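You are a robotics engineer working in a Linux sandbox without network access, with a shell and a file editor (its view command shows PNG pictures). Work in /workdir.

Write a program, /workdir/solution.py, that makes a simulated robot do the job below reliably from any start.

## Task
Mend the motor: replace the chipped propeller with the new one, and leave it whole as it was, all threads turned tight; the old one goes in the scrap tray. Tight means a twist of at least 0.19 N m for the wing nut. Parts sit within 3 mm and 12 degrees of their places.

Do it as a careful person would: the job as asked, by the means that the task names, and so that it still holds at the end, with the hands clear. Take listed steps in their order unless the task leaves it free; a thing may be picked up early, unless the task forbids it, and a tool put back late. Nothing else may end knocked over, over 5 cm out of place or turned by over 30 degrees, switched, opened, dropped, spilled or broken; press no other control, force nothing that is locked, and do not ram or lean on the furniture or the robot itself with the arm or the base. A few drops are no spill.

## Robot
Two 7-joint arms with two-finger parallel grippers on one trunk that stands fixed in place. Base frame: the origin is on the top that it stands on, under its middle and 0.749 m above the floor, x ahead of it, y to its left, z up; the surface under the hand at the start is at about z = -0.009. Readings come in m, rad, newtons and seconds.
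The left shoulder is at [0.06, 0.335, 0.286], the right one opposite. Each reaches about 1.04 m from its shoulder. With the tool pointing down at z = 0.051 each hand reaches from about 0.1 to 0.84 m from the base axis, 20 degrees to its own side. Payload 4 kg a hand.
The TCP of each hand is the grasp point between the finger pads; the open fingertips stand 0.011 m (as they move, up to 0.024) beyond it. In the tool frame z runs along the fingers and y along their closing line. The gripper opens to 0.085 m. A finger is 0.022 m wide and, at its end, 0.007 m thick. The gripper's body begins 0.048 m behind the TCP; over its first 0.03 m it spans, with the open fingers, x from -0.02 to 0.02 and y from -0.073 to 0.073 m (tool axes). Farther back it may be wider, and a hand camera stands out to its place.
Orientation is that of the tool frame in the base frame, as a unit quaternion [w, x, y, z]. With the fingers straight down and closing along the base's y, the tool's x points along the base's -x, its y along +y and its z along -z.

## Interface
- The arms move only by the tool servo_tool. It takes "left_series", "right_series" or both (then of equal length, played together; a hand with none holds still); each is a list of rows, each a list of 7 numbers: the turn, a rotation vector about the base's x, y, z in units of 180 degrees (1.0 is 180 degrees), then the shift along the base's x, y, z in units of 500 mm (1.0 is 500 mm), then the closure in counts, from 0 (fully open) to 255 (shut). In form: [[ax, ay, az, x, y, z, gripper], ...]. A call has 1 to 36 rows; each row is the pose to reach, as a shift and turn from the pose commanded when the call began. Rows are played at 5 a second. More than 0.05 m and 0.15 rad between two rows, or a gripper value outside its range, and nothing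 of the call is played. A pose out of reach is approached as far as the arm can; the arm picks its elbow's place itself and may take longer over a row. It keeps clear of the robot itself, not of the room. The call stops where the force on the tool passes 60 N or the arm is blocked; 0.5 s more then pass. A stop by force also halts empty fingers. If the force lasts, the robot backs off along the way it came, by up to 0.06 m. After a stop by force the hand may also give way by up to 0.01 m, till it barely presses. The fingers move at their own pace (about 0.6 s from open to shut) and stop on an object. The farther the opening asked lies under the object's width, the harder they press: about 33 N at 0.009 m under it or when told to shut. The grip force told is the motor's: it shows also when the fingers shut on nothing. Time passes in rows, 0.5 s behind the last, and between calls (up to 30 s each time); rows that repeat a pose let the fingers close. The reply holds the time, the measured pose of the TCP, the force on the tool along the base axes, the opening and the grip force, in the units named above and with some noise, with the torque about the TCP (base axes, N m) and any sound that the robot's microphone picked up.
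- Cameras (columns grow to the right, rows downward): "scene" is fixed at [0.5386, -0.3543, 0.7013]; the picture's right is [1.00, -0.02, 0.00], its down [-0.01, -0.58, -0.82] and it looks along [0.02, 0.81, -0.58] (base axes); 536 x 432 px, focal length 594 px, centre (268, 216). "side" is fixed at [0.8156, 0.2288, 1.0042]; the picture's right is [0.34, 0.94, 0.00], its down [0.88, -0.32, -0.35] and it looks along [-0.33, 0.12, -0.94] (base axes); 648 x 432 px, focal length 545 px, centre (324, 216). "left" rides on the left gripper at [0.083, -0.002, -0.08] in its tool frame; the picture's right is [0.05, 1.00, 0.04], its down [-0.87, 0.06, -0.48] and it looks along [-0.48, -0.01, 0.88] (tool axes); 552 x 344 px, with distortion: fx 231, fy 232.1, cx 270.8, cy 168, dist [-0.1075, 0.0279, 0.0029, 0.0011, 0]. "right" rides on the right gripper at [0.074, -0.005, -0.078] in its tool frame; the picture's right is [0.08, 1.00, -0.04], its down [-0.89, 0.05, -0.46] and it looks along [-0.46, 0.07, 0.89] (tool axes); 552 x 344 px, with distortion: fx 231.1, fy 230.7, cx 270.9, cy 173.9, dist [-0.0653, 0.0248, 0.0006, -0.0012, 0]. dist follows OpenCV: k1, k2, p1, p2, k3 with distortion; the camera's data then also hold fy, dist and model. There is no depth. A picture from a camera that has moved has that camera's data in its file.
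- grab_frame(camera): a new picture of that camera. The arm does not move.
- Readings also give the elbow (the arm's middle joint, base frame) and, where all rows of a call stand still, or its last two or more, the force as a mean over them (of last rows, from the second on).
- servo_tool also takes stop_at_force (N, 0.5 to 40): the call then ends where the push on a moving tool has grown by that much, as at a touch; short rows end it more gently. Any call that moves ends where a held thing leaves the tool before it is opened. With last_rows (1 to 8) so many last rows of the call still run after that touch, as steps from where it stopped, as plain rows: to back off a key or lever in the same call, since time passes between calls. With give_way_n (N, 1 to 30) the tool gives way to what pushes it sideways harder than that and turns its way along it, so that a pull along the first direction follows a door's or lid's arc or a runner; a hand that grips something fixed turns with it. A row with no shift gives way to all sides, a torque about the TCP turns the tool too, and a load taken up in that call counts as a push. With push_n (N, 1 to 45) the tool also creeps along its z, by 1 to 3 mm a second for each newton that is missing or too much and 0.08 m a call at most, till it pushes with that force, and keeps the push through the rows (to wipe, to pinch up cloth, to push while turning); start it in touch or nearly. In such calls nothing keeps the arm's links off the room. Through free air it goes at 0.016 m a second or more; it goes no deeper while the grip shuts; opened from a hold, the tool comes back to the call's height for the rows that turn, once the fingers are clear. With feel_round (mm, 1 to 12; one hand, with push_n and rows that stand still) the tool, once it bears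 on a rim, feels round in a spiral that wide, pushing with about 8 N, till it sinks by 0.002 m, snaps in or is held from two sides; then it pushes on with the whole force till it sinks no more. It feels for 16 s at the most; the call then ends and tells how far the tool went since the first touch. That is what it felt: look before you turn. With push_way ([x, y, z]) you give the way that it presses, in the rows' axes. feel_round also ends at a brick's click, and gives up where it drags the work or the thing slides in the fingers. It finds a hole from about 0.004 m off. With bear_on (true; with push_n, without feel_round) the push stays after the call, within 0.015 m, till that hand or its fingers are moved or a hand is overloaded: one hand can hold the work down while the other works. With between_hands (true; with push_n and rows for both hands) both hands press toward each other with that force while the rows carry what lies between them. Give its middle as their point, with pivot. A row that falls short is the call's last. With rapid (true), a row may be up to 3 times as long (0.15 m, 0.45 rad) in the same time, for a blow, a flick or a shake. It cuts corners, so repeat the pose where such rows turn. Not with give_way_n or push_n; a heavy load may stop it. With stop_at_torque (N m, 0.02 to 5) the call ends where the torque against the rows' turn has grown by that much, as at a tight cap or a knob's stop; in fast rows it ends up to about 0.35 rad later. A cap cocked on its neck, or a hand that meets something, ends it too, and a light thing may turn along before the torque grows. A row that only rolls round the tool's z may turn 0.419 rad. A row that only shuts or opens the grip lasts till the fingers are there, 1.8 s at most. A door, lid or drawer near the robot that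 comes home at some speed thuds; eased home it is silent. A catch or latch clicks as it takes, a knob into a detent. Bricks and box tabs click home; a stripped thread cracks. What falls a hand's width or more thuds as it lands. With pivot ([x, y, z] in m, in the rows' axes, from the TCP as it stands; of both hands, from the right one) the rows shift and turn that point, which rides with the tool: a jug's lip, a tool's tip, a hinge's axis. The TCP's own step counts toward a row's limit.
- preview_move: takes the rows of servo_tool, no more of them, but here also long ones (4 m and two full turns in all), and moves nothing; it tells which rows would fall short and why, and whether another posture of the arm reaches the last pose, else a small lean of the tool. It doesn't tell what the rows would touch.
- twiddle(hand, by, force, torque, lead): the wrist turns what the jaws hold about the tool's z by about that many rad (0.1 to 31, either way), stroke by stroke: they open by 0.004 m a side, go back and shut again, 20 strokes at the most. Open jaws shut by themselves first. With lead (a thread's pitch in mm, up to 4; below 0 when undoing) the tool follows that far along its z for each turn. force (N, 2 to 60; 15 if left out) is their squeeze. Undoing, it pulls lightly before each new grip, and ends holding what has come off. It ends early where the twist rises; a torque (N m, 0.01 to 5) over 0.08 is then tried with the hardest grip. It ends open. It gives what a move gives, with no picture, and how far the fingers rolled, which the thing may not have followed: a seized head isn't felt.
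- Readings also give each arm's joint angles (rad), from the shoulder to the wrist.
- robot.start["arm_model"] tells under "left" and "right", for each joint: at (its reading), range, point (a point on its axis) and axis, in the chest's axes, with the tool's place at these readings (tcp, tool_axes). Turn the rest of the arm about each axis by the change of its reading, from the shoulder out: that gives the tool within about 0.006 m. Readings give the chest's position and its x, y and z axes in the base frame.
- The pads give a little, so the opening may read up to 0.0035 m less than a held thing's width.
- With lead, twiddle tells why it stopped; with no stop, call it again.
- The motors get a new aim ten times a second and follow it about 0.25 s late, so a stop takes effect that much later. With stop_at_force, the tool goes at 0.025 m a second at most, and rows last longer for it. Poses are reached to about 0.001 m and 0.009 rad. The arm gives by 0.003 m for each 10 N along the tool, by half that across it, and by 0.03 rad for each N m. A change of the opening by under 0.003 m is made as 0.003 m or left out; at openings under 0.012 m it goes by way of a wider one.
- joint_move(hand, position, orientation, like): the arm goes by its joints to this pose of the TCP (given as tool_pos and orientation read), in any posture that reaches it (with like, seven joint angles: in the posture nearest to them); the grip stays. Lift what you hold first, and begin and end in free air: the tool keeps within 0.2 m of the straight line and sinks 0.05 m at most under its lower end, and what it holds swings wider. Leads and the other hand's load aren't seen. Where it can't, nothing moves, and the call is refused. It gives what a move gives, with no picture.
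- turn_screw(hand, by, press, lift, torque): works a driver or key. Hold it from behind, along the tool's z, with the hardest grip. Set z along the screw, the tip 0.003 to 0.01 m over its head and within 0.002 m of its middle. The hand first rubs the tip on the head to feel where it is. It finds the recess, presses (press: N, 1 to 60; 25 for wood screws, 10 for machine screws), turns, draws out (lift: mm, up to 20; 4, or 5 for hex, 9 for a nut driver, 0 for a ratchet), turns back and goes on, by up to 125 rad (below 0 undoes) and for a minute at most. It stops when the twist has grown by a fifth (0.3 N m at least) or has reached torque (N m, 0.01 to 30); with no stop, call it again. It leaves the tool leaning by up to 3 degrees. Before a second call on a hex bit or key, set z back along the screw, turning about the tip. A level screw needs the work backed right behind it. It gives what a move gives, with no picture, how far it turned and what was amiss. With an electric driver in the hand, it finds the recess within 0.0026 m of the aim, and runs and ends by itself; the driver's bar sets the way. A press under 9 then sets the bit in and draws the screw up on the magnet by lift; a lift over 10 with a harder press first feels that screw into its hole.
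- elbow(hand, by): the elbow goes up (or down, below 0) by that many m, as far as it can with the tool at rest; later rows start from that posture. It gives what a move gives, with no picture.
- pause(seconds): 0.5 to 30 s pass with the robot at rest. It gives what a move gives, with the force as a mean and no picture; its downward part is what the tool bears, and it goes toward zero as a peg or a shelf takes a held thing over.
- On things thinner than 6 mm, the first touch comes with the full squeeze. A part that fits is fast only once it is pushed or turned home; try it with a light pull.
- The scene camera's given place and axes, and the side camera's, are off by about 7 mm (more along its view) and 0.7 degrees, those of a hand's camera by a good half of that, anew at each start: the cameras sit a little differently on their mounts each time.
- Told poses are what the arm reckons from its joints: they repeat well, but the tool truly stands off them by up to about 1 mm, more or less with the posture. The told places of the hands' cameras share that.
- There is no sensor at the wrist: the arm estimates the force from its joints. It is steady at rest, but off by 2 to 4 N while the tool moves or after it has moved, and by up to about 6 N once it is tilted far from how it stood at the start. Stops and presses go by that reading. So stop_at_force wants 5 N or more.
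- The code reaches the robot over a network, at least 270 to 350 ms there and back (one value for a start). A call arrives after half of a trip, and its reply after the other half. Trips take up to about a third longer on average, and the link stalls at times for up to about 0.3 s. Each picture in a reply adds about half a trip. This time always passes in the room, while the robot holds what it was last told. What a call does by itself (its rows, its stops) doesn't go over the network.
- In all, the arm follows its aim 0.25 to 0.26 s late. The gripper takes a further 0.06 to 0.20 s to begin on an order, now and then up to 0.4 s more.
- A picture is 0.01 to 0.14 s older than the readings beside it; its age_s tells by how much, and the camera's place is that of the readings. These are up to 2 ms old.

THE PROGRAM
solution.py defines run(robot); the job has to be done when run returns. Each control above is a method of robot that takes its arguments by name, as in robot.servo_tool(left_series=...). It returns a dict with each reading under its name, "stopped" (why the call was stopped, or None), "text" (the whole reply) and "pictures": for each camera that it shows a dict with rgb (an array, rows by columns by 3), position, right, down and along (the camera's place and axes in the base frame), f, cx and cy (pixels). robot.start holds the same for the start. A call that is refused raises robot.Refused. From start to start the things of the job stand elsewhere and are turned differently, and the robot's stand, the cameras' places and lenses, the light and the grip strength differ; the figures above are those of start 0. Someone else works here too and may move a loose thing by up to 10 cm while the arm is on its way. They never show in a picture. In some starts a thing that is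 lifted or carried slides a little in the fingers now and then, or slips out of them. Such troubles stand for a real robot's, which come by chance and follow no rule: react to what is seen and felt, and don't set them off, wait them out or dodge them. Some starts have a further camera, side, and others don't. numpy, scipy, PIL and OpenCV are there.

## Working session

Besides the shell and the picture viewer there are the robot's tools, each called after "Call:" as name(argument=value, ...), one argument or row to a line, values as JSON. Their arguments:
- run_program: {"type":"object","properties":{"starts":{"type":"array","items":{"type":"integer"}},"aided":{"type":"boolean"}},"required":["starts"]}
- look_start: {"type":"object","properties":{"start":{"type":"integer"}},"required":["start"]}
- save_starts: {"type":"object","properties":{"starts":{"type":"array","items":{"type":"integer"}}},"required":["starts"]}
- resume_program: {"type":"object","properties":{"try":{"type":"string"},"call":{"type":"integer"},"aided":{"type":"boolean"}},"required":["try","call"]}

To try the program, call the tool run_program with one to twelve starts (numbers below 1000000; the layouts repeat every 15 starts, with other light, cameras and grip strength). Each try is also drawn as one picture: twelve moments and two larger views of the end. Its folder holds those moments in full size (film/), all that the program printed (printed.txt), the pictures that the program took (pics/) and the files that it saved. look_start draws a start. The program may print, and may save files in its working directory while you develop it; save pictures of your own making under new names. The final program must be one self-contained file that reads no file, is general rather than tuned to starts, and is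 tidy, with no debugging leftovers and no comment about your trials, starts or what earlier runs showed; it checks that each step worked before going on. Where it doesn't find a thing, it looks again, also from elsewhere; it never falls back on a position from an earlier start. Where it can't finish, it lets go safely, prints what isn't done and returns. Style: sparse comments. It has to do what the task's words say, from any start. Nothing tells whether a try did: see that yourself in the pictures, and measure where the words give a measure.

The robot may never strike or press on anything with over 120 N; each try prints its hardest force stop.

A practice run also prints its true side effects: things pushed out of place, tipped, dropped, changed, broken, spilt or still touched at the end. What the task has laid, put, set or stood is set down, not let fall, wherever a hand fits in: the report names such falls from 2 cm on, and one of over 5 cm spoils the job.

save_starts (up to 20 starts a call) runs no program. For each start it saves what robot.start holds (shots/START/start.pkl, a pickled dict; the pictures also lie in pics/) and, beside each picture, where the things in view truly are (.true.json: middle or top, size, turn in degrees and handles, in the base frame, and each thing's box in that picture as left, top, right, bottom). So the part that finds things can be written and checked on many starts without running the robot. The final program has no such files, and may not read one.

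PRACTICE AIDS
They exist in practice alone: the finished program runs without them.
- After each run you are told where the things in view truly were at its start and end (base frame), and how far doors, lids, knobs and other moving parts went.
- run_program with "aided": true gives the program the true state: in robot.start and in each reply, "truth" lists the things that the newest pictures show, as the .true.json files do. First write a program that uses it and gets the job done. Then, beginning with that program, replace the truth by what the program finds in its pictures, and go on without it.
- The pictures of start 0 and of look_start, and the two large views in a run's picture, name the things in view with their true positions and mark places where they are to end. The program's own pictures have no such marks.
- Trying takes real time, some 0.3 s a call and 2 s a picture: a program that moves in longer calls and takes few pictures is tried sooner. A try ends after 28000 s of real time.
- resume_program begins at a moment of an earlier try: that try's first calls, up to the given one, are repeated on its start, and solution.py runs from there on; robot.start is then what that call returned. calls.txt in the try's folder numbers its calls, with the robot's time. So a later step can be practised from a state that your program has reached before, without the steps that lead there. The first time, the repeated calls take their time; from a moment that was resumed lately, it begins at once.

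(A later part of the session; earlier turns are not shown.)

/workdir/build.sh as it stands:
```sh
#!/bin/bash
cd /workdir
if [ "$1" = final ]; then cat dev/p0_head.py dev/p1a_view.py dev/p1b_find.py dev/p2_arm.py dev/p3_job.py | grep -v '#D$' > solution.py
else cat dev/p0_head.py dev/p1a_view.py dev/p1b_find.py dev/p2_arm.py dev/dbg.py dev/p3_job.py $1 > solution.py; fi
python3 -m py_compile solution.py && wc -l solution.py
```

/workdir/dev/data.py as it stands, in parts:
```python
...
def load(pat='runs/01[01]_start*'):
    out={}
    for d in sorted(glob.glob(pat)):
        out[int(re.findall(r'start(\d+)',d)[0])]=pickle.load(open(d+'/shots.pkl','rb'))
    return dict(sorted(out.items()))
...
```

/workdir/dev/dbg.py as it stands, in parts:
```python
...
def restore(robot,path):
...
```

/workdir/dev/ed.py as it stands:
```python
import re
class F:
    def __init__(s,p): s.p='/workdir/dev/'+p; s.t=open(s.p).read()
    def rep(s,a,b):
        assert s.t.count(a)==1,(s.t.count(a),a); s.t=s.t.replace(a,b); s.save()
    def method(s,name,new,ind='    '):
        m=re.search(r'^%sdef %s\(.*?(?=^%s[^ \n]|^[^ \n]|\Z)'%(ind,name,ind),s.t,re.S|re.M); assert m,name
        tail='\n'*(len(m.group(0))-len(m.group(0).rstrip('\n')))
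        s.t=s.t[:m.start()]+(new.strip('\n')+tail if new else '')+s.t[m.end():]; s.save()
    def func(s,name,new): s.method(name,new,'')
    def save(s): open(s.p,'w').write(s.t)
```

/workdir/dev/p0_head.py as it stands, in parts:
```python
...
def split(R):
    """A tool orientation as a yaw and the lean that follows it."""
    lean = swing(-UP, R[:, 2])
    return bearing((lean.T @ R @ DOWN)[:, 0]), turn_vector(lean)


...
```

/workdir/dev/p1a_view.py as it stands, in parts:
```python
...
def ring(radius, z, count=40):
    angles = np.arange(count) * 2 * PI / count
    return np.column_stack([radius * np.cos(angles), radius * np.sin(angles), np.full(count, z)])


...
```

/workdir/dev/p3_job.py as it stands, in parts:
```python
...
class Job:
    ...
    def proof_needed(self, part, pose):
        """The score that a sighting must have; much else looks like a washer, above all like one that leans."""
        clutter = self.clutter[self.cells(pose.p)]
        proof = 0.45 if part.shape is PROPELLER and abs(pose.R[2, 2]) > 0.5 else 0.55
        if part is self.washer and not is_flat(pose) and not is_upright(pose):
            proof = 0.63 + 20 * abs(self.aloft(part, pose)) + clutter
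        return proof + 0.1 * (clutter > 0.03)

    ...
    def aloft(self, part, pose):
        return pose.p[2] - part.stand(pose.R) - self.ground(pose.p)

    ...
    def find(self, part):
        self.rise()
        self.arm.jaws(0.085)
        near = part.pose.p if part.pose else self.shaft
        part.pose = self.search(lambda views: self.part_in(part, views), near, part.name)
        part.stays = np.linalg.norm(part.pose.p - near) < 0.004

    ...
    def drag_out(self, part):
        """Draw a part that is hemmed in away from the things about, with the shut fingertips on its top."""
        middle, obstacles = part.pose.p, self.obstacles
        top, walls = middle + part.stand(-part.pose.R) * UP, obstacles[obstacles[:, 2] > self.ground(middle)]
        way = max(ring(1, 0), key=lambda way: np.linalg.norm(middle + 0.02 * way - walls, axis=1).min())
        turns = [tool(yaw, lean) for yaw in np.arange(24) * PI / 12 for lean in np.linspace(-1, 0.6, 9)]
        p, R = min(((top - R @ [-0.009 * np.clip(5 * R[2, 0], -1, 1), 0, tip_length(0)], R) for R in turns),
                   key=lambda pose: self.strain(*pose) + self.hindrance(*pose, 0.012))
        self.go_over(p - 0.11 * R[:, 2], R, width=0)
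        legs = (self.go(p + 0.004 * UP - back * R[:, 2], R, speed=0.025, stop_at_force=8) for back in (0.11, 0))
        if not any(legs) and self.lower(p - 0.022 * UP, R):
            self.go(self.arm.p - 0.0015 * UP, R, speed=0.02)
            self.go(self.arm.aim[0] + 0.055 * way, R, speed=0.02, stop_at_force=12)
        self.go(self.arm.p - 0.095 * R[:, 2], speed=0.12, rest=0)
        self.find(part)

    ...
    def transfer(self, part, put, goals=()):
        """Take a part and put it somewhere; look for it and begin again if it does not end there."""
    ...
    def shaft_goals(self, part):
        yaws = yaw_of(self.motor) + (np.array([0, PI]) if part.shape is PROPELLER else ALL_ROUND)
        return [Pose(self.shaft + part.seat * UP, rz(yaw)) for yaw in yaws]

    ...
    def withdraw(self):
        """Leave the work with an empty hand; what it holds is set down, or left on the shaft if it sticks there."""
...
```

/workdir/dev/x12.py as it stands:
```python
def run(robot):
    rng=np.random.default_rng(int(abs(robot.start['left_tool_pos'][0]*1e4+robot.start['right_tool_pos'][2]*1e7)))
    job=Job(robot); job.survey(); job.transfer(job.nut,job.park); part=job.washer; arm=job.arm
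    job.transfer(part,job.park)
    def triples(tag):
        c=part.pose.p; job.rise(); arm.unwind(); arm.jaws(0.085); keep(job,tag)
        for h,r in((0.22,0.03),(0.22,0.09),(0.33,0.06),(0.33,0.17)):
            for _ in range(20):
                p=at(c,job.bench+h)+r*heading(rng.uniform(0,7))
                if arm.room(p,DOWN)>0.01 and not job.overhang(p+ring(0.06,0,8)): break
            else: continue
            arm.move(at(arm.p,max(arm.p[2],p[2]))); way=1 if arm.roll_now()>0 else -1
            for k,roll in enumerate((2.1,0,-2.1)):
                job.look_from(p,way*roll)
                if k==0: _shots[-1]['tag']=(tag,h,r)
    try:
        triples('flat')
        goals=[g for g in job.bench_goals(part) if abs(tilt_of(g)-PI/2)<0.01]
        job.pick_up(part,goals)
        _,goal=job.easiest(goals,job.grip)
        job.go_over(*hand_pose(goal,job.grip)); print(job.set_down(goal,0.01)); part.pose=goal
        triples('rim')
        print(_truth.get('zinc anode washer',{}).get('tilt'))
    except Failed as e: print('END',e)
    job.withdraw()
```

```bash
cd /workdir/dev && cat > _e.py <<'E'
from ed import F
f=F('p3_job.py')
f.rep("proof = 0.63 + 20 * abs(self.aloft(part, pose)) + clutter","proof = max(0.52, 0.63 + 20 * min(abs(self.aloft(part, pose)), 0.008) + clutter)")
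E
python _e.py; cat > x13.py <<'E'
def run(robot):
    import glob
    fs=glob.glob('/workdir/runs/095_*/state_rim.pkl')+glob.glob('/workdir/runs/063_*/state_drop*')+glob.glob('/workdir/runs/09[6-9]_*/state_*')+glob.glob('/workdir/runs/1??_*/state_*')
    def miss(f):
        d=pickle.load(open(f,'rb'))
        return abs(d['time']-robot.start['time'])+sum(np.linalg.norm(a[0][0]-robot.start[s+'_tool_pos']) for a,s in zip(d['arms'],('left','right')))*30
    f=min(fs,key=miss); print(f,round(miss(f),2))
    job=restore(robot,f)
    for a in job.arms: a.aim=(a.p,a.R); a.width=a.opening
    try:
        job.find(job.washer)
        job.transfer(job.washer,job.mount,job.shaft_goals(job.washer))
        print('OK')
    except (Failed,robot.Refused) as e: print('FAILED',e)
    job.withdraw()
E
cd ..; ./build.sh dev/x13.py; cat > dev/callno.py <<'E'
import sys,pickle,os
for f in sys.argv[1:]:
    t=pickle.load(open(f,'rb'))['time']; L=[l.split() for l in open(os.path.dirname(f)+'/calls.txt')]
    print(f,min(L,key=lambda l:abs(float(l[1])-t))[:2],t)
E
python dev/callno.py runs/095_*/state_rim.pkl runs/063_start421/state_drop223.pkl runs/063_start42[39]/state_drop*; grep -n "STATE\|part_in washer #\(45\|35\) " runs/063_start42[39]/log.txt | cut -c1-90
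```

```text
1596 solution.py
runs/095_start510/state_rim.pkl ['184', '399.9'] 399.9
runs/095_start511/state_rim.pkl ['169', '363.6'] 363.6
runs/095_start512/state_rim.pkl ['159', '344.8'] 344.8
runs/095_start513/state_rim.pkl ['174', '375.6'] 375.6
runs/095_start514/state_rim.pkl ['172', '365.3'] 365.3
runs/095_start517/state_rim.pkl ['180', '395.8'] 395.8
runs/095_start518/state_rim.pkl ['163', '358.6'] 358.6
runs/095_start520/state_rim.pkl ['180', '389.8'] 389.8
runs/063_start421/state_drop223.pkl ['110', '223.9'] 223.9
runs/063_start423/state_drop222.pkl ['112', '222.7'] 222.7
runs/063_start423/state_drop304.pkl ['154', '304.1'] 304.1
runs/063_start423/state_drop353.pkl ['178', '353.7'] 353.7
runs/063_start423/state_drop402.pkl ['203', '402.4'] 402.4
runs/063_start423/state_drop582.pkl ['283', '582.1'] 582.1
runs/063_start423/state_drop636.pkl ['310', '636.4'] 636.4
runs/063_start423/state_drop738.pkl ['343', '738.8'] 738.8
runs/063_start423/state_drop829.pkl ['379', '829.0'] 829.0
runs/063_start423/state_drop876.pkl ['401', '876.9'] 876.9
runs/063_start423/state_drop959.pkl ['440', '959.7'] 959.7
runs/063_start429/state_drop219.pkl ['110', '219.5'] 219.5
runs/063_start429/state_drop268.pkl ['134', '268.7'] 268.7
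runs/063_start429/state_drop319.pkl ['158', '319.6'] 319.6
runs/063_start423/log.txt:14:STATE park_wing nut t=50.2 [ 0.307  0.499  0.583  1.742 -0.31
runs/063_start423/log.txt:95:STATE drop222 t=222.7 [ 0.412  0.728  0.227  1.82  -0.265  0.
runs/063_start423/log.txt:120:STATE put_washer t=285.2 [ 0.433  0.482  0.25   1.682 -0.136
runs/063_start423/log.txt:130:STATE drop304 t=304.1 [ 0.316  0.414  0.4    1.817 -0.187  0
runs/063_start423/log.txt:147:STATE drop353 t=353.7 [ 0.426  0.307  0.396  1.981 -0.148  0
runs/063_start423/log.txt:164:STATE drop402 t=402.4 [-0.049  0.536  0.339  1.6   -0.201  1
runs/063_start423/log.txt:165:part_in washer #45 [0.5056 0.6759 0.0208] yaw -2.1 tilt 0.0 
runs/063_start423/log.txt:166:part_in washer #45 [0.5713 0.538  0.0124] yaw 96.3 tilt 78.4
runs/063_start423/log.txt:215:STATE put_wing nut t=574.8 [ 0.302  0.654  0.208  1.361 -0.1
runs/063_start423/log.txt:221:STATE drop582 t=582.1 [ 0.124  0.654 -0.211  1.78   0.194  0
runs/063_start423/log.txt:239:STATE drop636 t=636.4 [-0.117  0.269 -0.098  2.016  0.033  0
runs/063_start423/log.txt:253:STATE drop738 t=738.8 [ 0.787  0.471  0.557  2.487  1.241  0
runs/063_start423/log.txt:278:STATE drop829 t=829.0 [ 1.644  1.395  1.033  2.238  0.419 -0
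runs/063_start423/log.txt:296:STATE drop876 t=876.9 [ 0.361  0.478  0.316  1.696 -0.175  0
runs/063_start423/log.txt:331:STATE drop959 t=959.7 [ 0.387  0.513  0.421  1.656 -0.239  1
runs/063_start429/log.txt:14:STATE park_wing nut t=52.9 [ 0.002  0.328  0.007  1.93  -0.00
runs/063_start429/log.txt:88:STATE put_washer t=200.1 [ 0.918  0.443  0.726  1.845 -0.347 
runs/063_start429/log.txt:98:STATE drop219 t=219.5 [ 0.393  0.618  0.874  1.642 -0.518  1.
runs/063_start429/log.txt:115:STATE drop268 t=268.7 [ 0.41   0.539  0.949  1.805 -0.501  1
runs/063_start429/log.txt:132:STATE drop319 t=319.6 [ 0.445  0.66   0.96   1.625 -0.576  1
runs/063_start429/log.txt:133:part_in washer #35 [0.3664 0.6554 0.0008] yaw 0.4 tilt 0.0 s
runs/063_start429/log.txt:134:part_in washer #35 [ 0.5363  0.3702 -0.0069] yaw 150.7 tilt 
```

Call:
resume_program(
  try="095_start510",
  call=184,
  aided=true,
)

```text
start 510: the program ran to its end; ended at 525 s after 56 calls; force stops 0; side effects: none; picture: runs/096_start510/film.png
truly, at the start (base frame, m): new propeller middle [0.381, 0.322, 0.008], turned -70.0 degrees; zinc anode washer middle [0.505, 0.412, 0.099], turned 46.0 degrees; wing nut middle [0.505, 0.412, 0.114], turned 46.0 degrees; chipped propeller middle [0.505, 0.412, 0.078], turned 46.0 degrees; scrap tray top [0.649, 0.559, -0.006], turned 54.0 degrees; leaflet middle [0.399, 0.677, 0.123], turned 47.0 degrees
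truly, at the end (base frame, m): new propeller middle [0.381, 0.322, 0.008], turned -70.0 degrees; zinc anode washer middle [0.504, 0.411, 0.099], turned -29.0 degrees; wing nut middle [0.525, 0.252, 0.001], turned 90.0 degrees; chipped propeller middle [0.505, 0.412, 0.078], turned 46.0 degrees; scrap tray top [0.649, 0.559, -0.006], turned 54.0 degrees; leaflet middle [0.399, 0.677, 0.123], turned 47.0 degrees; scrap tray middle [0.649, 0.559, 0.002], turned 54.0 degrees
/workdir/runs/095_start510/state_rim.pkl 0.04
OK
```

Call:
resume_program(
  try="095_start520",
  call=180,
  aided=true,
)

```text
start 520: the program ran to its end; ended at 568 s after 86 calls; force stops 0; side effects: none; picture: runs/097_start520/film.png
truly, at the start (base frame, m): new propeller middle [0.252, 0.343, 0.007], turned -7.0 degrees; zinc anode washer middle [0.484, 0.414, 0.099], turned 49.0 degrees; wing nut middle [0.484, 0.414, 0.114], turned 49.0 degrees; chipped propeller middle [0.484, 0.414, 0.077], turned 49.0 degrees; scrap tray top [0.604, 0.547, -0.006], turned 43.0 degrees; leaflet middle [0.36, 0.69, 0.123], turned 52.0 degrees; scrap tray middle [0.604, 0.547, 0.001], turned 43.0 degrees
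truly, at the end (base frame, m): new propeller middle [0.252, 0.343, 0.007], turned -7.0 degrees; zinc anode washer middle [0.483, 0.414, 0.099], turned -130.0 degrees; wing nut middle [0.483, 0.253, 0.001], turned 90.0 degrees; chipped propeller middle [0.483, 0.413, 0.077], turned 49.0 degrees; scrap tray top [0.604, 0.547, -0.006], turned 43.0 degrees; scrap tray middle [0.604, 0.547, 0.001], turned 43.0 degrees; leaflet middle [0.36, 0.69, 0.123], turned 52.0 degrees
/workdir/runs/095_start520/state_rim.pkl 0.02
The washer is not where it should be; looking for it.
OK
```

Call:
resume_program(
  try="095_start514",
  call=172,
  aided=true,
)

```text
start 514: the program ran to its end; ended at 502 s after 63 calls; force stops 0; side effects: none; picture: runs/098_start514/film.png
truly, at the start (base frame, m): new propeller middle [0.478, 0.155, 0.01], turned -42.0 degrees; zinc anode washer middle [0.531, 0.378, 0.101], turned 43.0 degrees; wing nut middle [0.531, 0.378, 0.117], turned -139.0 degrees; chipped propeller middle [0.531, 0.378, 0.08], turned 43.0 degrees; scrap tray top [0.667, 0.496, -0.004], turned 50.0 degrees; leaflet middle [0.368, 0.677, 0.126], turned 45.0 degrees; scrap tray middle [0.667, 0.496, 0.004], turned 50.0 degrees; yellow plug middle [0.111, 0.157, 0.001], turned 62.0 degrees
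truly, at the end (base frame, m): new propeller middle [0.478, 0.155, 0.01], turned -42.0 degrees; zinc anode washer middle [0.532, 0.379, 0.101], turned -178.0 degrees; wing nut middle [0.617, 0.238, 0.003], turned 120.0 degrees; chipped propeller middle [0.532, 0.378, 0.08], turned 39.0 degrees; scrap tray top [0.667, 0.496, -0.004], turned 50.0 degrees; scrap tray middle [0.667, 0.496, 0.004], turned 50.0 degrees; leaflet middle [0.368, 0.677, 0.126], turned 45.0 degrees
/workdir/runs/095_start514/state_rim.pkl 0.03
OK
```

Call:
resume_program(
  try="063_start421",
  call=110,
  aided=true,
)

```text
start 421: the program ran to its end; ended at 280 s after 28 calls; force stops 0; side effects: none; picture: runs/099_start421/film.png
truly, at the start (base frame, m): new propeller middle [0.288, 0.158, 0.009], turned -179.0 degrees; zinc anode washer middle [0.444, 0.307, 0.1], turned 44.0 degrees; wing nut middle [0.444, 0.307, 0.117], turned -48.0 degrees; chipped propeller middle [0.444, 0.307, 0.079], turned 44.0 degrees; scrap tray top [0.601, 0.43, -0.005], turned 26.0 degrees; leaflet middle [0.257, 0.589, 0.124], turned 49.0 degrees; scrap tray middle [0.601, 0.43, 0.003], turned 26.0 degrees
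truly, at the end (base frame, m): new propeller middle [0.288, 0.158, 0.009], turned -179.0 degrees; zinc anode washer middle [0.444, 0.307, 0.1], turned 59.0 degrees; wing nut middle [0.454, 0.147, 0.002], turned 60.0 degrees; chipped propeller middle [0.445, 0.308, 0.079], turned 44.0 degrees; scrap tray top [0.601, 0.43, -0.005], turned 26.0 degrees; scrap tray middle [0.601, 0.43, 0.003], turned 26.0 degrees; leaflet middle [0.257, 0.589, 0.124], turned 49.0 degrees
/workdir/runs/063_start421/state_drop223.pkl 0.02
OK
```

Call:
resume_program(
  try="063_start429",
  call=158,
  aided=true,
)

```text
start 429: the program ran to its end; ended at 558 s after 95 calls; force stops 0; side effects: none; picture: runs/100_start429/film.png
truly, at the start (base frame, m): new propeller middle [0.247, 0.198, 0.012], turned 92.0 degrees; zinc anode washer middle [0.437, 0.33, 0.104], turned 47.0 degrees; wing nut middle [0.437, 0.33, 0.121], turned 86.0 degrees; chipped propeller middle [0.437, 0.33, 0.082], turned 47.0 degrees; scrap tray top [0.554, 0.49, -0.001], turned 31.0 degrees; leaflet middle [0.228, 0.601, 0.128], turned 30.0 degrees; scrap tray middle [0.554, 0.49, 0.006], turned 31.0 degrees
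truly, at the end (base frame, m): new propeller middle [0.247, 0.198, 0.012], turned 92.0 degrees; zinc anode washer middle [0.526, 0.374, 0.008], turned 153.0 degrees; wing nut middle [0.437, 0.171, 0.006], turned 60.0 degrees; chipped propeller middle [0.437, 0.33, 0.082], turned 52.0 degrees; scrap tray top [0.553, 0.487, -0.001], turned 30.0 degrees; scrap tray middle [0.553, 0.487, 0.006], turned 30.0 degrees; leaflet middle [0.228, 0.601, 0.128], turned 30.0 degrees
/workdir/runs/063_start429/state_drop319.pkl 0.03
FAILED the arm was stopped: stopped in row 4 (left hand): the arm was blocked (forearm on something outside); the commanded pose is now the measured one
```

```bash
cd /workdir; for d in 096_start510 097_start520 098_start514; do echo "## $d"; grep "again\|part_in\|closed\|regard\|DROPPED\|BLOCKED" runs/$d/log.txt | grep -v "score 0.00" | cut -c1-150 | head -16; done; echo; cut -c1-230 runs/100_start429/log.txt | grep -v "score 0.00"
```

```text
## 096_start510
part_in washer #2 [0.4026 0.2409 0.0077] yaw -6.1 tilt 25.0 score 0.38 ERR [-198.4  -45.1    4.7] yaw -9.1 tilt 90
part_in washer #2 [0.6012 0.2854 0.0047] yaw 2.8 tilt 90.0 score 0.69 ERR [ 0.2 -0.6  1.7] yaw -0.2 tilt 90
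again washer #3 [0.6007 0.2861 0.0047] yaw 4.5 tilt 90.0 score 0.69 ERR [-0.3  0.1  1.7] yaw 1.5 tilt 90
again washer #4 [0.6019 0.286  0.0047] yaw 2.6 tilt 90.0 score 0.70 ERR [0.9 0.  1.7] yaw -0.4 tilt 90
again washer #5 [0.6018 0.286  0.0047] yaw 2.3 tilt 90.0 score 0.69 ERR [ 0.8 -0.   1.7] yaw -0.7 tilt 90
again washer #6 [0.6017 0.2863 0.0047] yaw -0.2 tilt 90.0 score 0.60 ERR [0.7 0.3 1.7] yaw -3.2 tilt 90
   closed t=443.4 p [0.6016 0.2789 0.0172] err [-0.5  0.3 -0.2] yaw -87.0 roll 1.71 lean [29.8  1.4] F [ 0.  -2.6 -0.5] Mz -0.04 open 0.0258  
regard washer #8 [0.6096 0.2885 0.034 ] yaw 141.6 tilt 24.7 score 0.91 ERR [-0.4  1.5 -1. ] yaw -28.4 tilt 154
again washer #9 [ 0.611   0.282  -0.0048] yaw 152.9 tilt 0.0 score 0.83 ERR [ 0.  -0.   0.2] yaw -50.1 tilt 180
again washer #10 [ 0.6108  0.2816 -0.0048] yaw 160.3 tilt 0.0 score 0.72 ERR [-0.2 -0.4  0.2] yaw -42.7 tilt 180
again washer #11 [ 0.6111  0.2819 -0.0048] yaw 158.8 tilt 0.0 score 0.61 ERR [ 0.1 -0.1  0.2] yaw -44.2 tilt 180
   closed t=498.8 p [0.611  0.2824 0.0164] err [-0.1  0.5 -0.3] yaw -120.3 roll 1.13 lean [ 0.1 -0.1] F [-0.7 -1.1  2.5] Mz 0.04 open 0.0277  
regard washer #12 [0.5042 0.4112 0.1513] yaw 115.4 tilt 0.3 score 0.83 ERR [0.2 0.2 0.3] yaw -44.6 tilt 180
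again washer #14 [0.5041 0.4112 0.0995] yaw 106.6 tilt 0.0 score 0.74 ERR [0.1 0.2 0.5] yaw -44.4 tilt 180
## 097_start520
part_in washer #2 [0.334  0.3233 0.0115] yaw 11.5 tilt 49.1 score 0.46 ERR [-247.    48.3    8.5] yaw 41.5 tilt 90
part_in washer #2 [0.5818 0.2732 0.0047] yaw -29.3 tilt 90.0 score 0.65 ERR [ 0.8 -1.8  1.7] yaw 0.7 tilt 90
again washer #3 [0.5826 0.2724 0.0047] yaw -37.9 tilt 90.0 score 0.65 ERR [ 1.6 -2.6  1.7] yaw -7.9 tilt 90
again washer #4 [0.5821 0.2718 0.0047] yaw -48.9 tilt 90.0 score 0.66 ERR [ 1.1 -3.2  1.7] yaw -18.9 tilt 90
again washer #5 [0.5821 0.2722 0.0047] yaw -41.4 tilt 90.0 score 0.66 ERR [ 1.1 -2.8  1.7] yaw -11.4 tilt 90
again washer #6 [0.5819 0.273  0.0047] yaw -38.0 tilt 90.0 score 0.67 ERR [ 0.9 -2.   1.7] yaw -8.0 tilt 90
   closed t=435.8 p [0.5755 0.2603 0.0113] err [ 0.7 -0.1 -0.8] yaw -119.4 roll 1.19 lean [ 55.1 -30.8] F [-1.   1.3 -0.5] Mz -0.18 open 0.0261  ['hea
regard washer #7 [0.4839 0.4136 0.1571] yaw -69.9 tilt 0.3 score 0.70 ERR [ 0.9 -0.4  1.1] yaw 69.1 tilt 1
regard washer #15 [0.5741 0.279  0.0349] yaw -24.7 tilt 26.2 score 0.69 ERR [ 0.1 -0.   0.9] yaw 72.3 tilt 26
part_in washer #18 [ 0.5737  0.2786 -0.0048] yaw 27.5 tilt 0.0 score 0.81 ERR [-0.3 -0.4  0.2] yaw -49.5 tilt 0
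part_in washer #18 [0.7066 0.3489 0.0047] yaw 49.9 tilt 90.0 score 0.04 ERR [132.6  69.9   9.7] yaw -27.1 tilt 0
again washer #19 [ 0.5736  0.2793 -0.0048] yaw 35.3 tilt 0.0 score 0.66 ERR [-0.4  0.3  0.2] yaw -41.7 tilt 0
again washer #20 [ 0.5734  0.2793 -0.0048] yaw 38.0 tilt 0.0 score 0.63 ERR [-0.6  0.3  0.2] yaw -39.0 tilt 0
again washer #21 [ 0.5736  0.2791 -0.0048] yaw 37.8 tilt 0.0 score 0.61 ERR [-0.4  0.1  0.2] yaw -39.2 tilt 0
   closed t=545.5 p [0.5737 0.2795 0.0169] err [0.3 0.2 0.2] yaw -122.8 roll 1.10 lean [ 0.5 -0.2] F [2.6 0.1 3.4] Mz 0.06 open 0.0261  ['head pan, ti
regard washer #22 [0.4835 0.4131 0.1521] yaw -19.0 tilt 0.3 score 0.79 ERR [0.5 0.1 1.1] yaw -62.0 tilt 0
## 098_start514
part_in washer #2 [0.593  0.4897 0.0042] yaw -1.2 tilt 15.5 score 0.31 ERR [204.  198.7  -1.8] yaw -47.2 tilt 90
part_in washer #2 [0.5405 0.1097 0.0069] yaw -73.1 tilt 90.0 score 0.23 ERR [ 151.5 -181.3    0.9] yaw 60.9 tilt 90
part_in washer #5 [0.4817 0.7169 0.033 ] yaw -1.9 tilt 0.0 score 0.44 ERR [ 92.7 425.9  27. ] yaw -47.9 tilt 90
part_in washer #5 [0.3899 0.2894 0.0069] yaw 62.4 tilt 90.0 score 0.63 ERR [ 0.9 -1.6  0.9] yaw 16.4 tilt 90
again washer #6 [0.3881 0.2891 0.0069] yaw 40.9 tilt 90.0 score 0.70 ERR [-0.9 -1.9  0.9] yaw -5.1 tilt 90
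again washer #7 [0.3882 0.2902 0.0069] yaw 49.0 tilt 90.0 score 0.70 ERR [-0.8 -0.8  0.9] yaw 3.0 tilt 90
again washer #8 [0.3879 0.2905 0.0069] yaw 36.2 tilt 90.0 score 0.70 ERR [-1.1 -0.5  0.9] yaw -9.8 tilt 90
   closed t=423.6 p [0.3891 0.2906 0.0183] err [0.1 0.7 0.1] yaw 152.4 roll -0.36 lean [3.1 5.3] F [-1.5 -0.1 -0.1] Mz -0.13 open 0.0273  
regard washer #10 [0.6766 0.3098 0.037 ] yaw 120.4 tilt 28.1 score 0.70 ERR [-0.4  0.8 -1. ] yaw -43.6 tilt 30
again washer #11 [ 0.6753  0.3049 -0.0026] yaw 143.6 tilt 0.0 score 0.80 ERR [-0.7 -0.1  0.4] yaw -56.4 tilt 0
again washer #12 [ 0.6753  0.3047 -0.0026] yaw 136.6 tilt 0.0 score 0.72 ERR [-0.7 -0.3  0.4] yaw -63.4 tilt 0
again washer #13 [ 0.675   0.3044 -0.0026] yaw 135.8 tilt 0.0 score 0.56 ERR [-1.  -0.6  0.4] yaw -64.2 tilt 0
   closed t=476.2 p [0.6754 0.304  0.0189] err [ 0.4 -0.4  0. ] yaw -150.0 roll 0.57 lean [-0.1 -0. ] F [-1.5 -0.2 -0.5] Mz 0.21 open 0.0276  
regard washer #14 [0.5308 0.3778 0.1532] yaw 134.4 tilt 0.1 score 0.59 ERR [-1.2 -0.2  0.2] yaw -48.6 tilt 0
again washer #16 [0.5311 0.3784 0.1011] yaw 130.6 tilt 0.0 score 0.70 ERR [-0.9 -0.6  0.1] yaw -51.4 tilt 0

part_in washer #2 [0.3679 0.6524 0.0008] yaw -3.2 tilt 0.0 score 0.48 ERR [-168.1  288.4   -7.2] yaw 24.8 tilt 90
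part_in washer #2 [0.5374 0.3624 0.0103] yaw -29.2 tilt 90.0 score 0.69 ERR [ 1.4 -1.6  2.3] yaw -1.2 tilt 90
STATE mount_washer t=340.6 [ 0.236  0.501  0.471  1.545 -0.239  1.154  2.25 ]
== take washer
   go t=344.3 p [0.5755 0.4313 0.1779] err [-0.3 -0.1 -0.4] yaw 60.9 roll -2.27 lean [-34.1  19. ] F [-0.1 -1.   0.5] Mz 0.01 open 0.0403  
again washer #3 [0.5374 0.3634 0.0103] yaw -31.4 tilt 90.0 score 0.69 ERR [ 1.4 -0.6  2.3] yaw -3.4 tilt 90
   reach t=348.7 p [0.5763 0.4324 0.1076] err [ 0.4  0.  -0.2] yaw 60.8 roll -2.28 lean [-34.   19.1] F [ 0.5 -0.5 -0.8] Mz 0.16 open 0.0403  
again washer #4 [0.5374 0.3634 0.0103] yaw -30.0 tilt 90.0 score 0.69 ERR [ 1.4 -0.6  2.3] yaw -2.0 tilt 90
   reach t=352.6 p [0.5593 0.4023 0.0646] err [ 0.3  0.2 -0.5] yaw 60.8 roll -2.22 lean [-34.   19.1] F [ 0.  -0.4 -0.9] Mz 0.18 open 0.0403  
again washer #5 [0.5373 0.3634 0.0103] yaw -28.7 tilt 90.0 score 0.69 ERR [ 1.3 -0.6  2.3] yaw -0.7 tilt 90
   reach t=356.0 p [0.548  0.3806 0.0362] err [ 0.6 -0.9  0.4] yaw 60.8 roll -2.19 lean [-34.1  18.9] F [-0.3 -0.1  0.8] Mz 0.34 open 0.0403 stopped in row 11 (left hand): the force on the tool changed by as much as was asked; the
   BLOCKED at 15.8
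   go t=358.0 p [0.577  0.4333 0.1096] err [ 0.1  0.4 -0.5] yaw 60.9 roll -2.28 lean [-34.1  18.7] F [-1.3  0.   0.1] Mz 0.18 open 0.0403  
   go t=359.8 p [0.5769 0.4334 0.1786] err [-0.   0.5  0.3] yaw 60.9 roll -2.28 lean [-34.1  18.7] F [ 0.3 -0.2 -0.8] Mz -0.04 open 0.0403  
part_in washer #8 [0.3711 0.6561 0.0096] yaw 2.7 tilt 0.0 score 0.44 ERR [-164.9  292.1    1.6] yaw 30.7 tilt 90
part_in washer #8 [0.5368 0.3629 0.0103] yaw -33.1 tilt 90.0 score 0.68 ERR [ 0.8 -1.1  2.3] yaw -5.1 tilt 90
   go t=386.1 p [0.5472 0.3556 0.1783] err [-0.3 -0.3  0. ] yaw 146.7 roll -0.63 lean [3.  5.1] F [ 0.2 -0.9  1.1] Mz 0.1 open 0.0215  
again washer #9 [0.539  0.3616 0.0103] yaw -28.6 tilt 90.0 score 0.70 ERR [ 3.  -2.4  2.3] yaw -0.6 tilt 90
   reach t=391.7 p [0.5451 0.3578 0.0768] err [ 0.3  0.1 -0.1] yaw 146.8 roll -0.63 lean [3.  5.1] F [0.4 2.  0.4] Mz 0.25 open 0.0215  
again washer #10 [0.5405 0.3605 0.0103] yaw -31.7 tilt 90.0 score 0.70 ERR [ 4.5 -3.5  2.3] yaw -3.7 tilt 90
   reach t=394.9 p [0.5433 0.3595 0.0418] err [ 0.6  0.4 -0. ] yaw 146.8 roll -0.64 lean [3.1 5.1] F [2.2 0.7 0.9] Mz 0.03 open 0.0215 stopped in row 10 (left hand): the force on the tool changed by as much as was asked; the comma
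   BLOCKED at 20.8
   go t=396.9 p [0.5524 0.354  0.1368] err [ 0.7 -0.4  0.5] yaw 146.7 roll -0.63 lean [3.1 5.1] F [-0.9  1.   0. ] Mz -0.06 open 0.0215  
   go t=398.5 p [0.552  0.3543 0.1782] err [ 0.3 -0.1 -0.1] yaw 146.8 roll -0.63 lean [3.1 5.1] F [1.8 0.2 1.2] Mz -0.08 open 0.0215  
part_in washer #13 [0.3685 0.6588 0.0068] yaw -2.2 tilt 0.0 score 0.44 ERR [-167.5  294.8   -1.2] yaw 25.8 tilt 90
part_in washer #13 [0.5366 0.363  0.0103] yaw -34.0 tilt 90.0 score 0.68 ERR [ 0.6 -1.   2.3] yaw -6.0 tilt 90
   go t=424.5 p [0.5803 0.3632 0.1785] err [-0.1  0.2  0.2] yaw 179.6 roll -0.06 lean [-0.  22.7] F [-1.   0.4  1.5] Mz 0.26 open 0.0  
   go t=426.5 p [0.5804 0.3631 0.1546] err [ 0.   0.1 -0.2] yaw 179.8 roll -0.06 lean [-0.1 22.7] F [-0.8 -1.9  1.6] Mz 0.06 open 0.0  
   go t=431.9 p [0.5378 0.3626 0.0534] err [ 0.2 -0.4 -0.1] yaw 179.8 roll -0.07 lean [-0.1 22.7] F [ 0.3 -1.1  1.5] Mz 0.07 open 0.0  
   go t=433.9 p [0.5381 0.3627 0.0477] err [ 0.5 -0.3  0. ] yaw 179.8 roll -0.07 lean [-0.1 22.7] F [ 0.3 -0.2  0.2] Mz 0.25 open 0.0 stopped in row 6 (left hand): the force on the tool changed by as much as was asked; the command
   go t=435.1 p [0.5386 0.3626 0.0477] err [ 0.5 -0.1  1.5] yaw 179.8 roll -0.07 lean [-0.1 22.7] F [-0.2 -0.5  3.8] Mz 0.25 open 0.0  
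   go t=438.4 p [0.5092 0.385  0.0454] err [ 0.6  0.9 -0.8] yaw 179.8 roll -0.12 lean [ 0.  22.8] F [1.1 0.4 0.8] Mz 0.14 open 0.0 stopped in row 12 (left hand): the force on the tool changed by as much as was asked; the commanded
   go t=440.4 p [0.5467 0.3848 0.1325] err [ 0.5 -0.2 -0.4] yaw 179.8 roll -0.11 lean [ 0.  22.7] F [2.8 0.  0.8] Mz 0.14 open 0.0  
   go t=442.1 p [0.5461 0.3848 0.1782] err [-0.1 -0.2 -0.1] yaw 179.8 roll -0.11 lean [-0.1 22.6] F [0.  0.  1.8] Mz -0.01 open 0.0  
part_in washer #16 [0.3683 0.6583 0.006 ] yaw 1.4 tilt 0.0 score 0.41 ERR [-157.7  284.3   -2. ] yaw 28.4 tilt 90
part_in washer #16 [0.5268 0.3715 0.0103] yaw -26.9 tilt 90.0 score 0.69 ERR [ 0.8 -2.5  2.3] yaw 0.1 tilt 90
   go t=470.4 p [0.5447 0.3626 0.1776] err [ 0.9 -0.2 -0.7] yaw 153.2 roll -0.54 lean [3.8 7.9] F [1.  1.  0.5] Mz 0.03 open 0.0211  
again washer #17 [0.5289 0.3714 0.0103] yaw -27.5 tilt 90.0 score 0.70 ERR [ 2.9 -2.6  2.3] yaw -0.5 tilt 90
   reach t=476.1 p [0.5381 0.3666 0.0766] err [-0.2 -0.1 -0.3] yaw 153.2 roll -0.55 lean [3.8 7.9] F [1.5 0.2 0.9] Mz 0.09 open 0.0211  
again washer #18 [0.5309 0.3704 0.0103] yaw -28.4 tilt 90.0 score 0.70 ERR [ 4.9 -3.6  2.3] yaw -1.4 tilt 90
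   reach t=479.2 p [0.5351 0.3688 0.043 ] err [ 0.3  0.4 -0. ] yaw 153.2 roll -0.55 lean [3.9 7.8] F [ 0.7 -0.6  3. ] Mz -0.04 open 0.0211 stopped in row 9 (left hand): the force on the tool changed by as much as was asked; the co
   BLOCKED at 21.6
   go t=481.3 p [0.5478 0.3624 0.1369] err [-0.2 -0.  -0. ] yaw 153.2 roll -0.53 lean [3.9 7.8] F [1.5 0.7 0.7] Mz -0.04 open 0.0211  
   go t=482.9 p [0.5482 0.3621 0.1776] err [ 0.2 -0.3 -0.7] yaw 153.2 roll -0.53 lean [3.9 7.8] F [0.4 0.  1.4] Mz -0.03 open 0.0211  
part_in washer #21 [0.37   0.6562 0.0088] yaw 0.8 tilt 0.0 score 0.46 ERR [-156.   282.2    0.8] yaw 27.8 tilt 90
part_in washer #21 [0.526  0.3722 0.0103] yaw -27.4 tilt 90.0 score 0.69 ERR [ 0.  -1.8  2.3] yaw -0.4 tilt 90
   go t=510.5 p [0.5434 0.3632 0.1779] err [ 0.4 -0.2 -0.4] yaw 152.4 roll -0.55 lean [3.9 8. ] F [0.1 0.6 0.1] Mz 0.01 open 0.0211  
again washer #22 [0.5294 0.3712 0.0103] yaw -27.9 tilt 90.0 score 0.70 ERR [ 3.4 -2.8  2.3] yaw -0.9 tilt 90
   reach t=516.2 p [0.539  0.366  0.0759] err [ 0.3 -0.4 -1. ] yaw 152.4 roll -0.55 lean [3.9 8. ] F [1.3 0.1 1.9] Mz 0.25 open 0.0211  
again washer #23 [0.531  0.3702 0.0103] yaw -28.0 tilt 90.0 score 0.70 ERR [ 5.  -3.8  2.3] yaw -1.0 tilt 90
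   reach t=519.4 p [0.5356 0.3686 0.0425] err [ 0.6  0.4 -0. ] yaw 152.4 roll -0.56 lean [4.  7.6] F [ 2.5 -0.4  2.1] Mz 0.09 open 0.0211 stopped in row 9 (left hand): the force on the tool changed by as much as was asked; the com
   BLOCKED at 21.1
   go t=521.4 p [0.5487 0.3621 0.1367] err [0.5 0.1 0.3] yaw 152.4 roll -0.54 lean [3.9 7.7] F [ 1.9  1.5 -0.2] Mz 0.0 open 0.0211  
   go t=523.2 p [0.5489 0.362  0.178 ] err [ 0.7  0.  -0.3] yaw 152.4 roll -0.54 lean [3.9 7.7] F [ 0.2 -0.2  1. ] Mz 0.03 open 0.0211  
part_in washer #26 [0.3704 0.6557 0.0084] yaw 0.8 tilt 0.0 score 0.45 ERR [-155.6  281.7    0.4] yaw 27.8 tilt 90
part_in washer #26 [0.5264 0.372  0.0103] yaw -26.5 tilt 90.0 score 0.68 ERR [ 0.4 -2.   2.3] yaw 0.5 tilt 90
   go t=554.5 p [0.5533 0.4331 0.1814] err [0. 0. 0.] yaw 74.1 roll -2.06 lean [-36.2  18. ] F [ 0.1 -0.4 -0.6] Mz 0.04 open 0.0396 stopped in row 36 (left hand): the arm was blocked (forearm on something outside); the commanded p
   go t=556.0 p [0.5588 0.4447 0.1982] err [0. 0. 0.] yaw 74.2 roll -2.07 lean [-36.2  18.1] F [-0.5 -0.5 -0.8] Mz 0.21 open 0.0396 stopped in row 4 (left hand): the arm was blocked (forearm on something outside); the commanded po
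```

View /workdir/runs/100_start429/film.png

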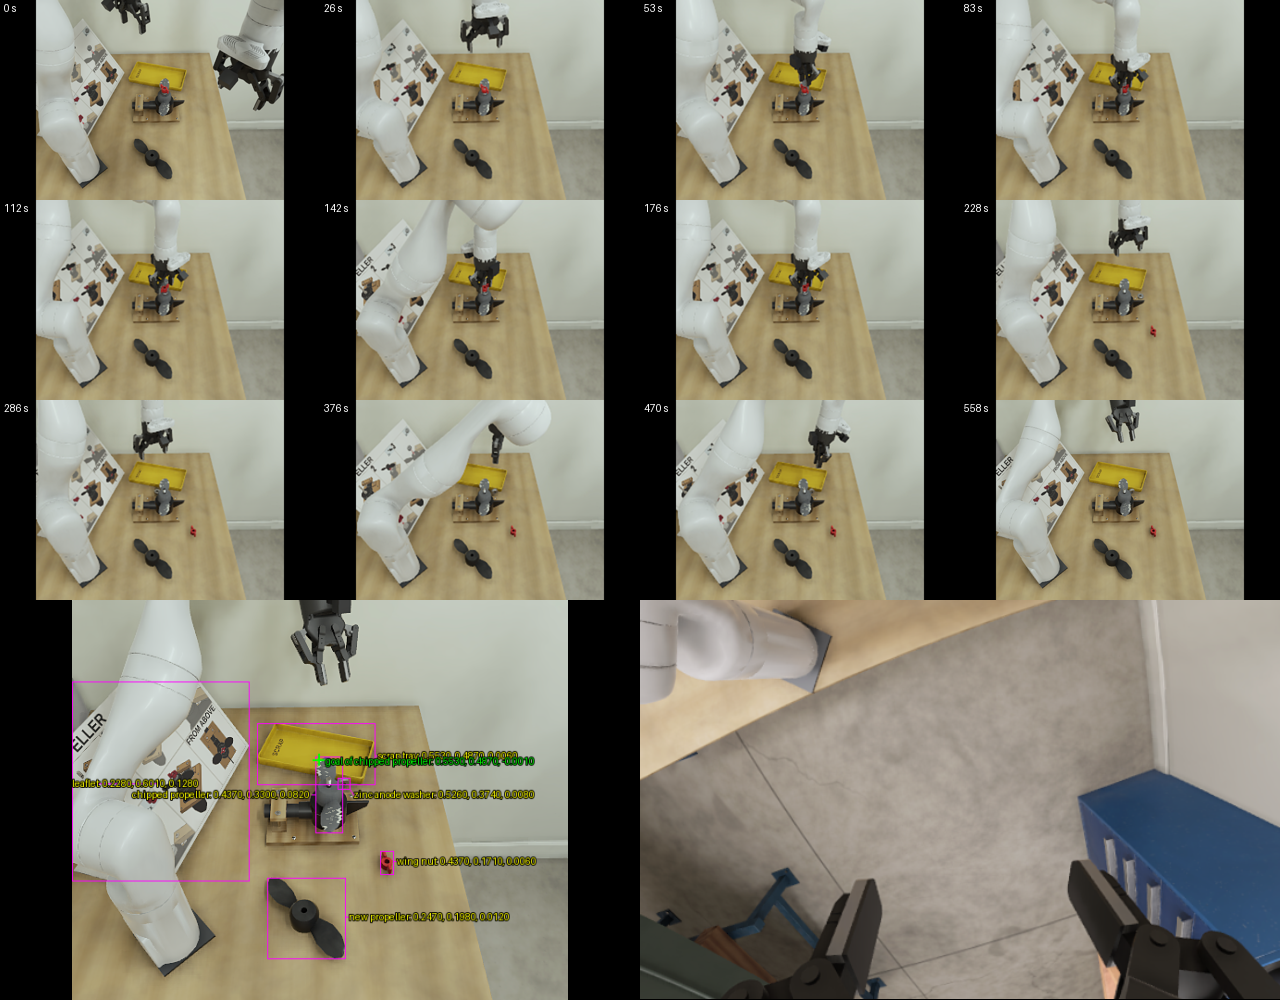

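```bash
cd /workdir/dev && cat > _e.py <<'E'
from ed import F
f=F('p3_job.py')
f.rep('''        way = max(ring(1, 0), key=lambda way: np.linalg.norm(middle + 0.02 * way - walls, axis=1).min())
''','''        way = max(ring(1, 0), key=lambda way: min(np.linalg.norm(middle + far * way - walls, axis=1).min() - 0.4 * far
                                                  for far in (0.02, 0.04, 0.06)))
''')
E
python _e.py; cd ..; ./build.sh dev/x13.py
```

```text
1597 solution.py
```

Call:
resume_program(
  try="063_start429",
  call=158,
  aided=true,
)

```text
start 429: the program ran to its end; ended at 776 s after 196 calls; force stops 0; side effects: none; picture: runs/101_start429/film.png
truly, at the start (base frame, m): new propeller middle [0.247, 0.198, 0.012], turned 92.0 degrees; zinc anode washer middle [0.437, 0.33, 0.104], turned 47.0 degrees; wing nut middle [0.437, 0.33, 0.121], turned 86.0 degrees; chipped propeller middle [0.437, 0.33, 0.082], turned 47.0 degrees; scrap tray top [0.554, 0.49, -0.001], turned 31.0 degrees; leaflet middle [0.228, 0.601, 0.128], turned 30.0 degrees; scrap tray middle [0.554, 0.49, 0.006], turned 31.0 degrees
truly, at the end (base frame, m): new propeller middle [0.247, 0.198, 0.012], turned 92.0 degrees; zinc anode washer middle [0.437, 0.33, 0.104], turned 149.0 degrees; wing nut middle [0.437, 0.171, 0.006], turned 60.0 degrees; chipped propeller middle [0.437, 0.33, 0.082], turned 47.0 degrees; scrap tray top [0.552, 0.481, -0.001], turned 29.0 degrees; scrap tray middle [0.552, 0.481, 0.006], turned 29.0 degrees; leaflet middle [0.228, 0.601, 0.128], turned 30.0 degrees
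/workdir/runs/063_start429/state_drop319.pkl 0.03
The washer is not where it should be; looking for it.
OK
```

Call:
resume_program(
  try="063_start423",
  call=203,
  aided=true,
)

```text
start 423: the program ran to its end; ended at 520 s after 56 calls; force stops 0; side effects: none; picture: runs/102_start423/film.png
truly, at the start (base frame, m): new propeller middle [0.281, 0.29, 0.011], turned -41.0 degrees; zinc anode washer middle [0.5, 0.37, 0.103], turned 44.0 degrees; wing nut middle [0.5, 0.37, 0.118], turned 44.0 degrees; chipped propeller middle [0.5, 0.37, 0.081], turned 44.0 degrees; scrap tray top [0.621, 0.512, -0.002], turned 33.0 degrees; leaflet middle [0.36, 0.656, 0.127], turned 31.0 degrees; scrap tray middle [0.621, 0.512, 0.005], turned 33.0 degrees
truly, at the end (base frame, m): new propeller middle [0.281, 0.29, 0.011], turned -41.0 degrees; zinc anode washer middle [0.5, 0.37, 0.103], turned -54.0 degrees; wing nut middle [0.501, 0.209, 0.005], turned 60.0 degrees; chipped propeller middle [0.5, 0.37, 0.081], turned 39.0 degrees; scrap tray top [0.622, 0.512, -0.002], turned 33.0 degrees; scrap tray middle [0.622, 0.512, 0.005], turned 33.0 degrees; leaflet middle [0.36, 0.656, 0.127], turned 31.0 degrees
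/workdir/runs/063_start423/state_drop402.pkl 0.02
OK
```

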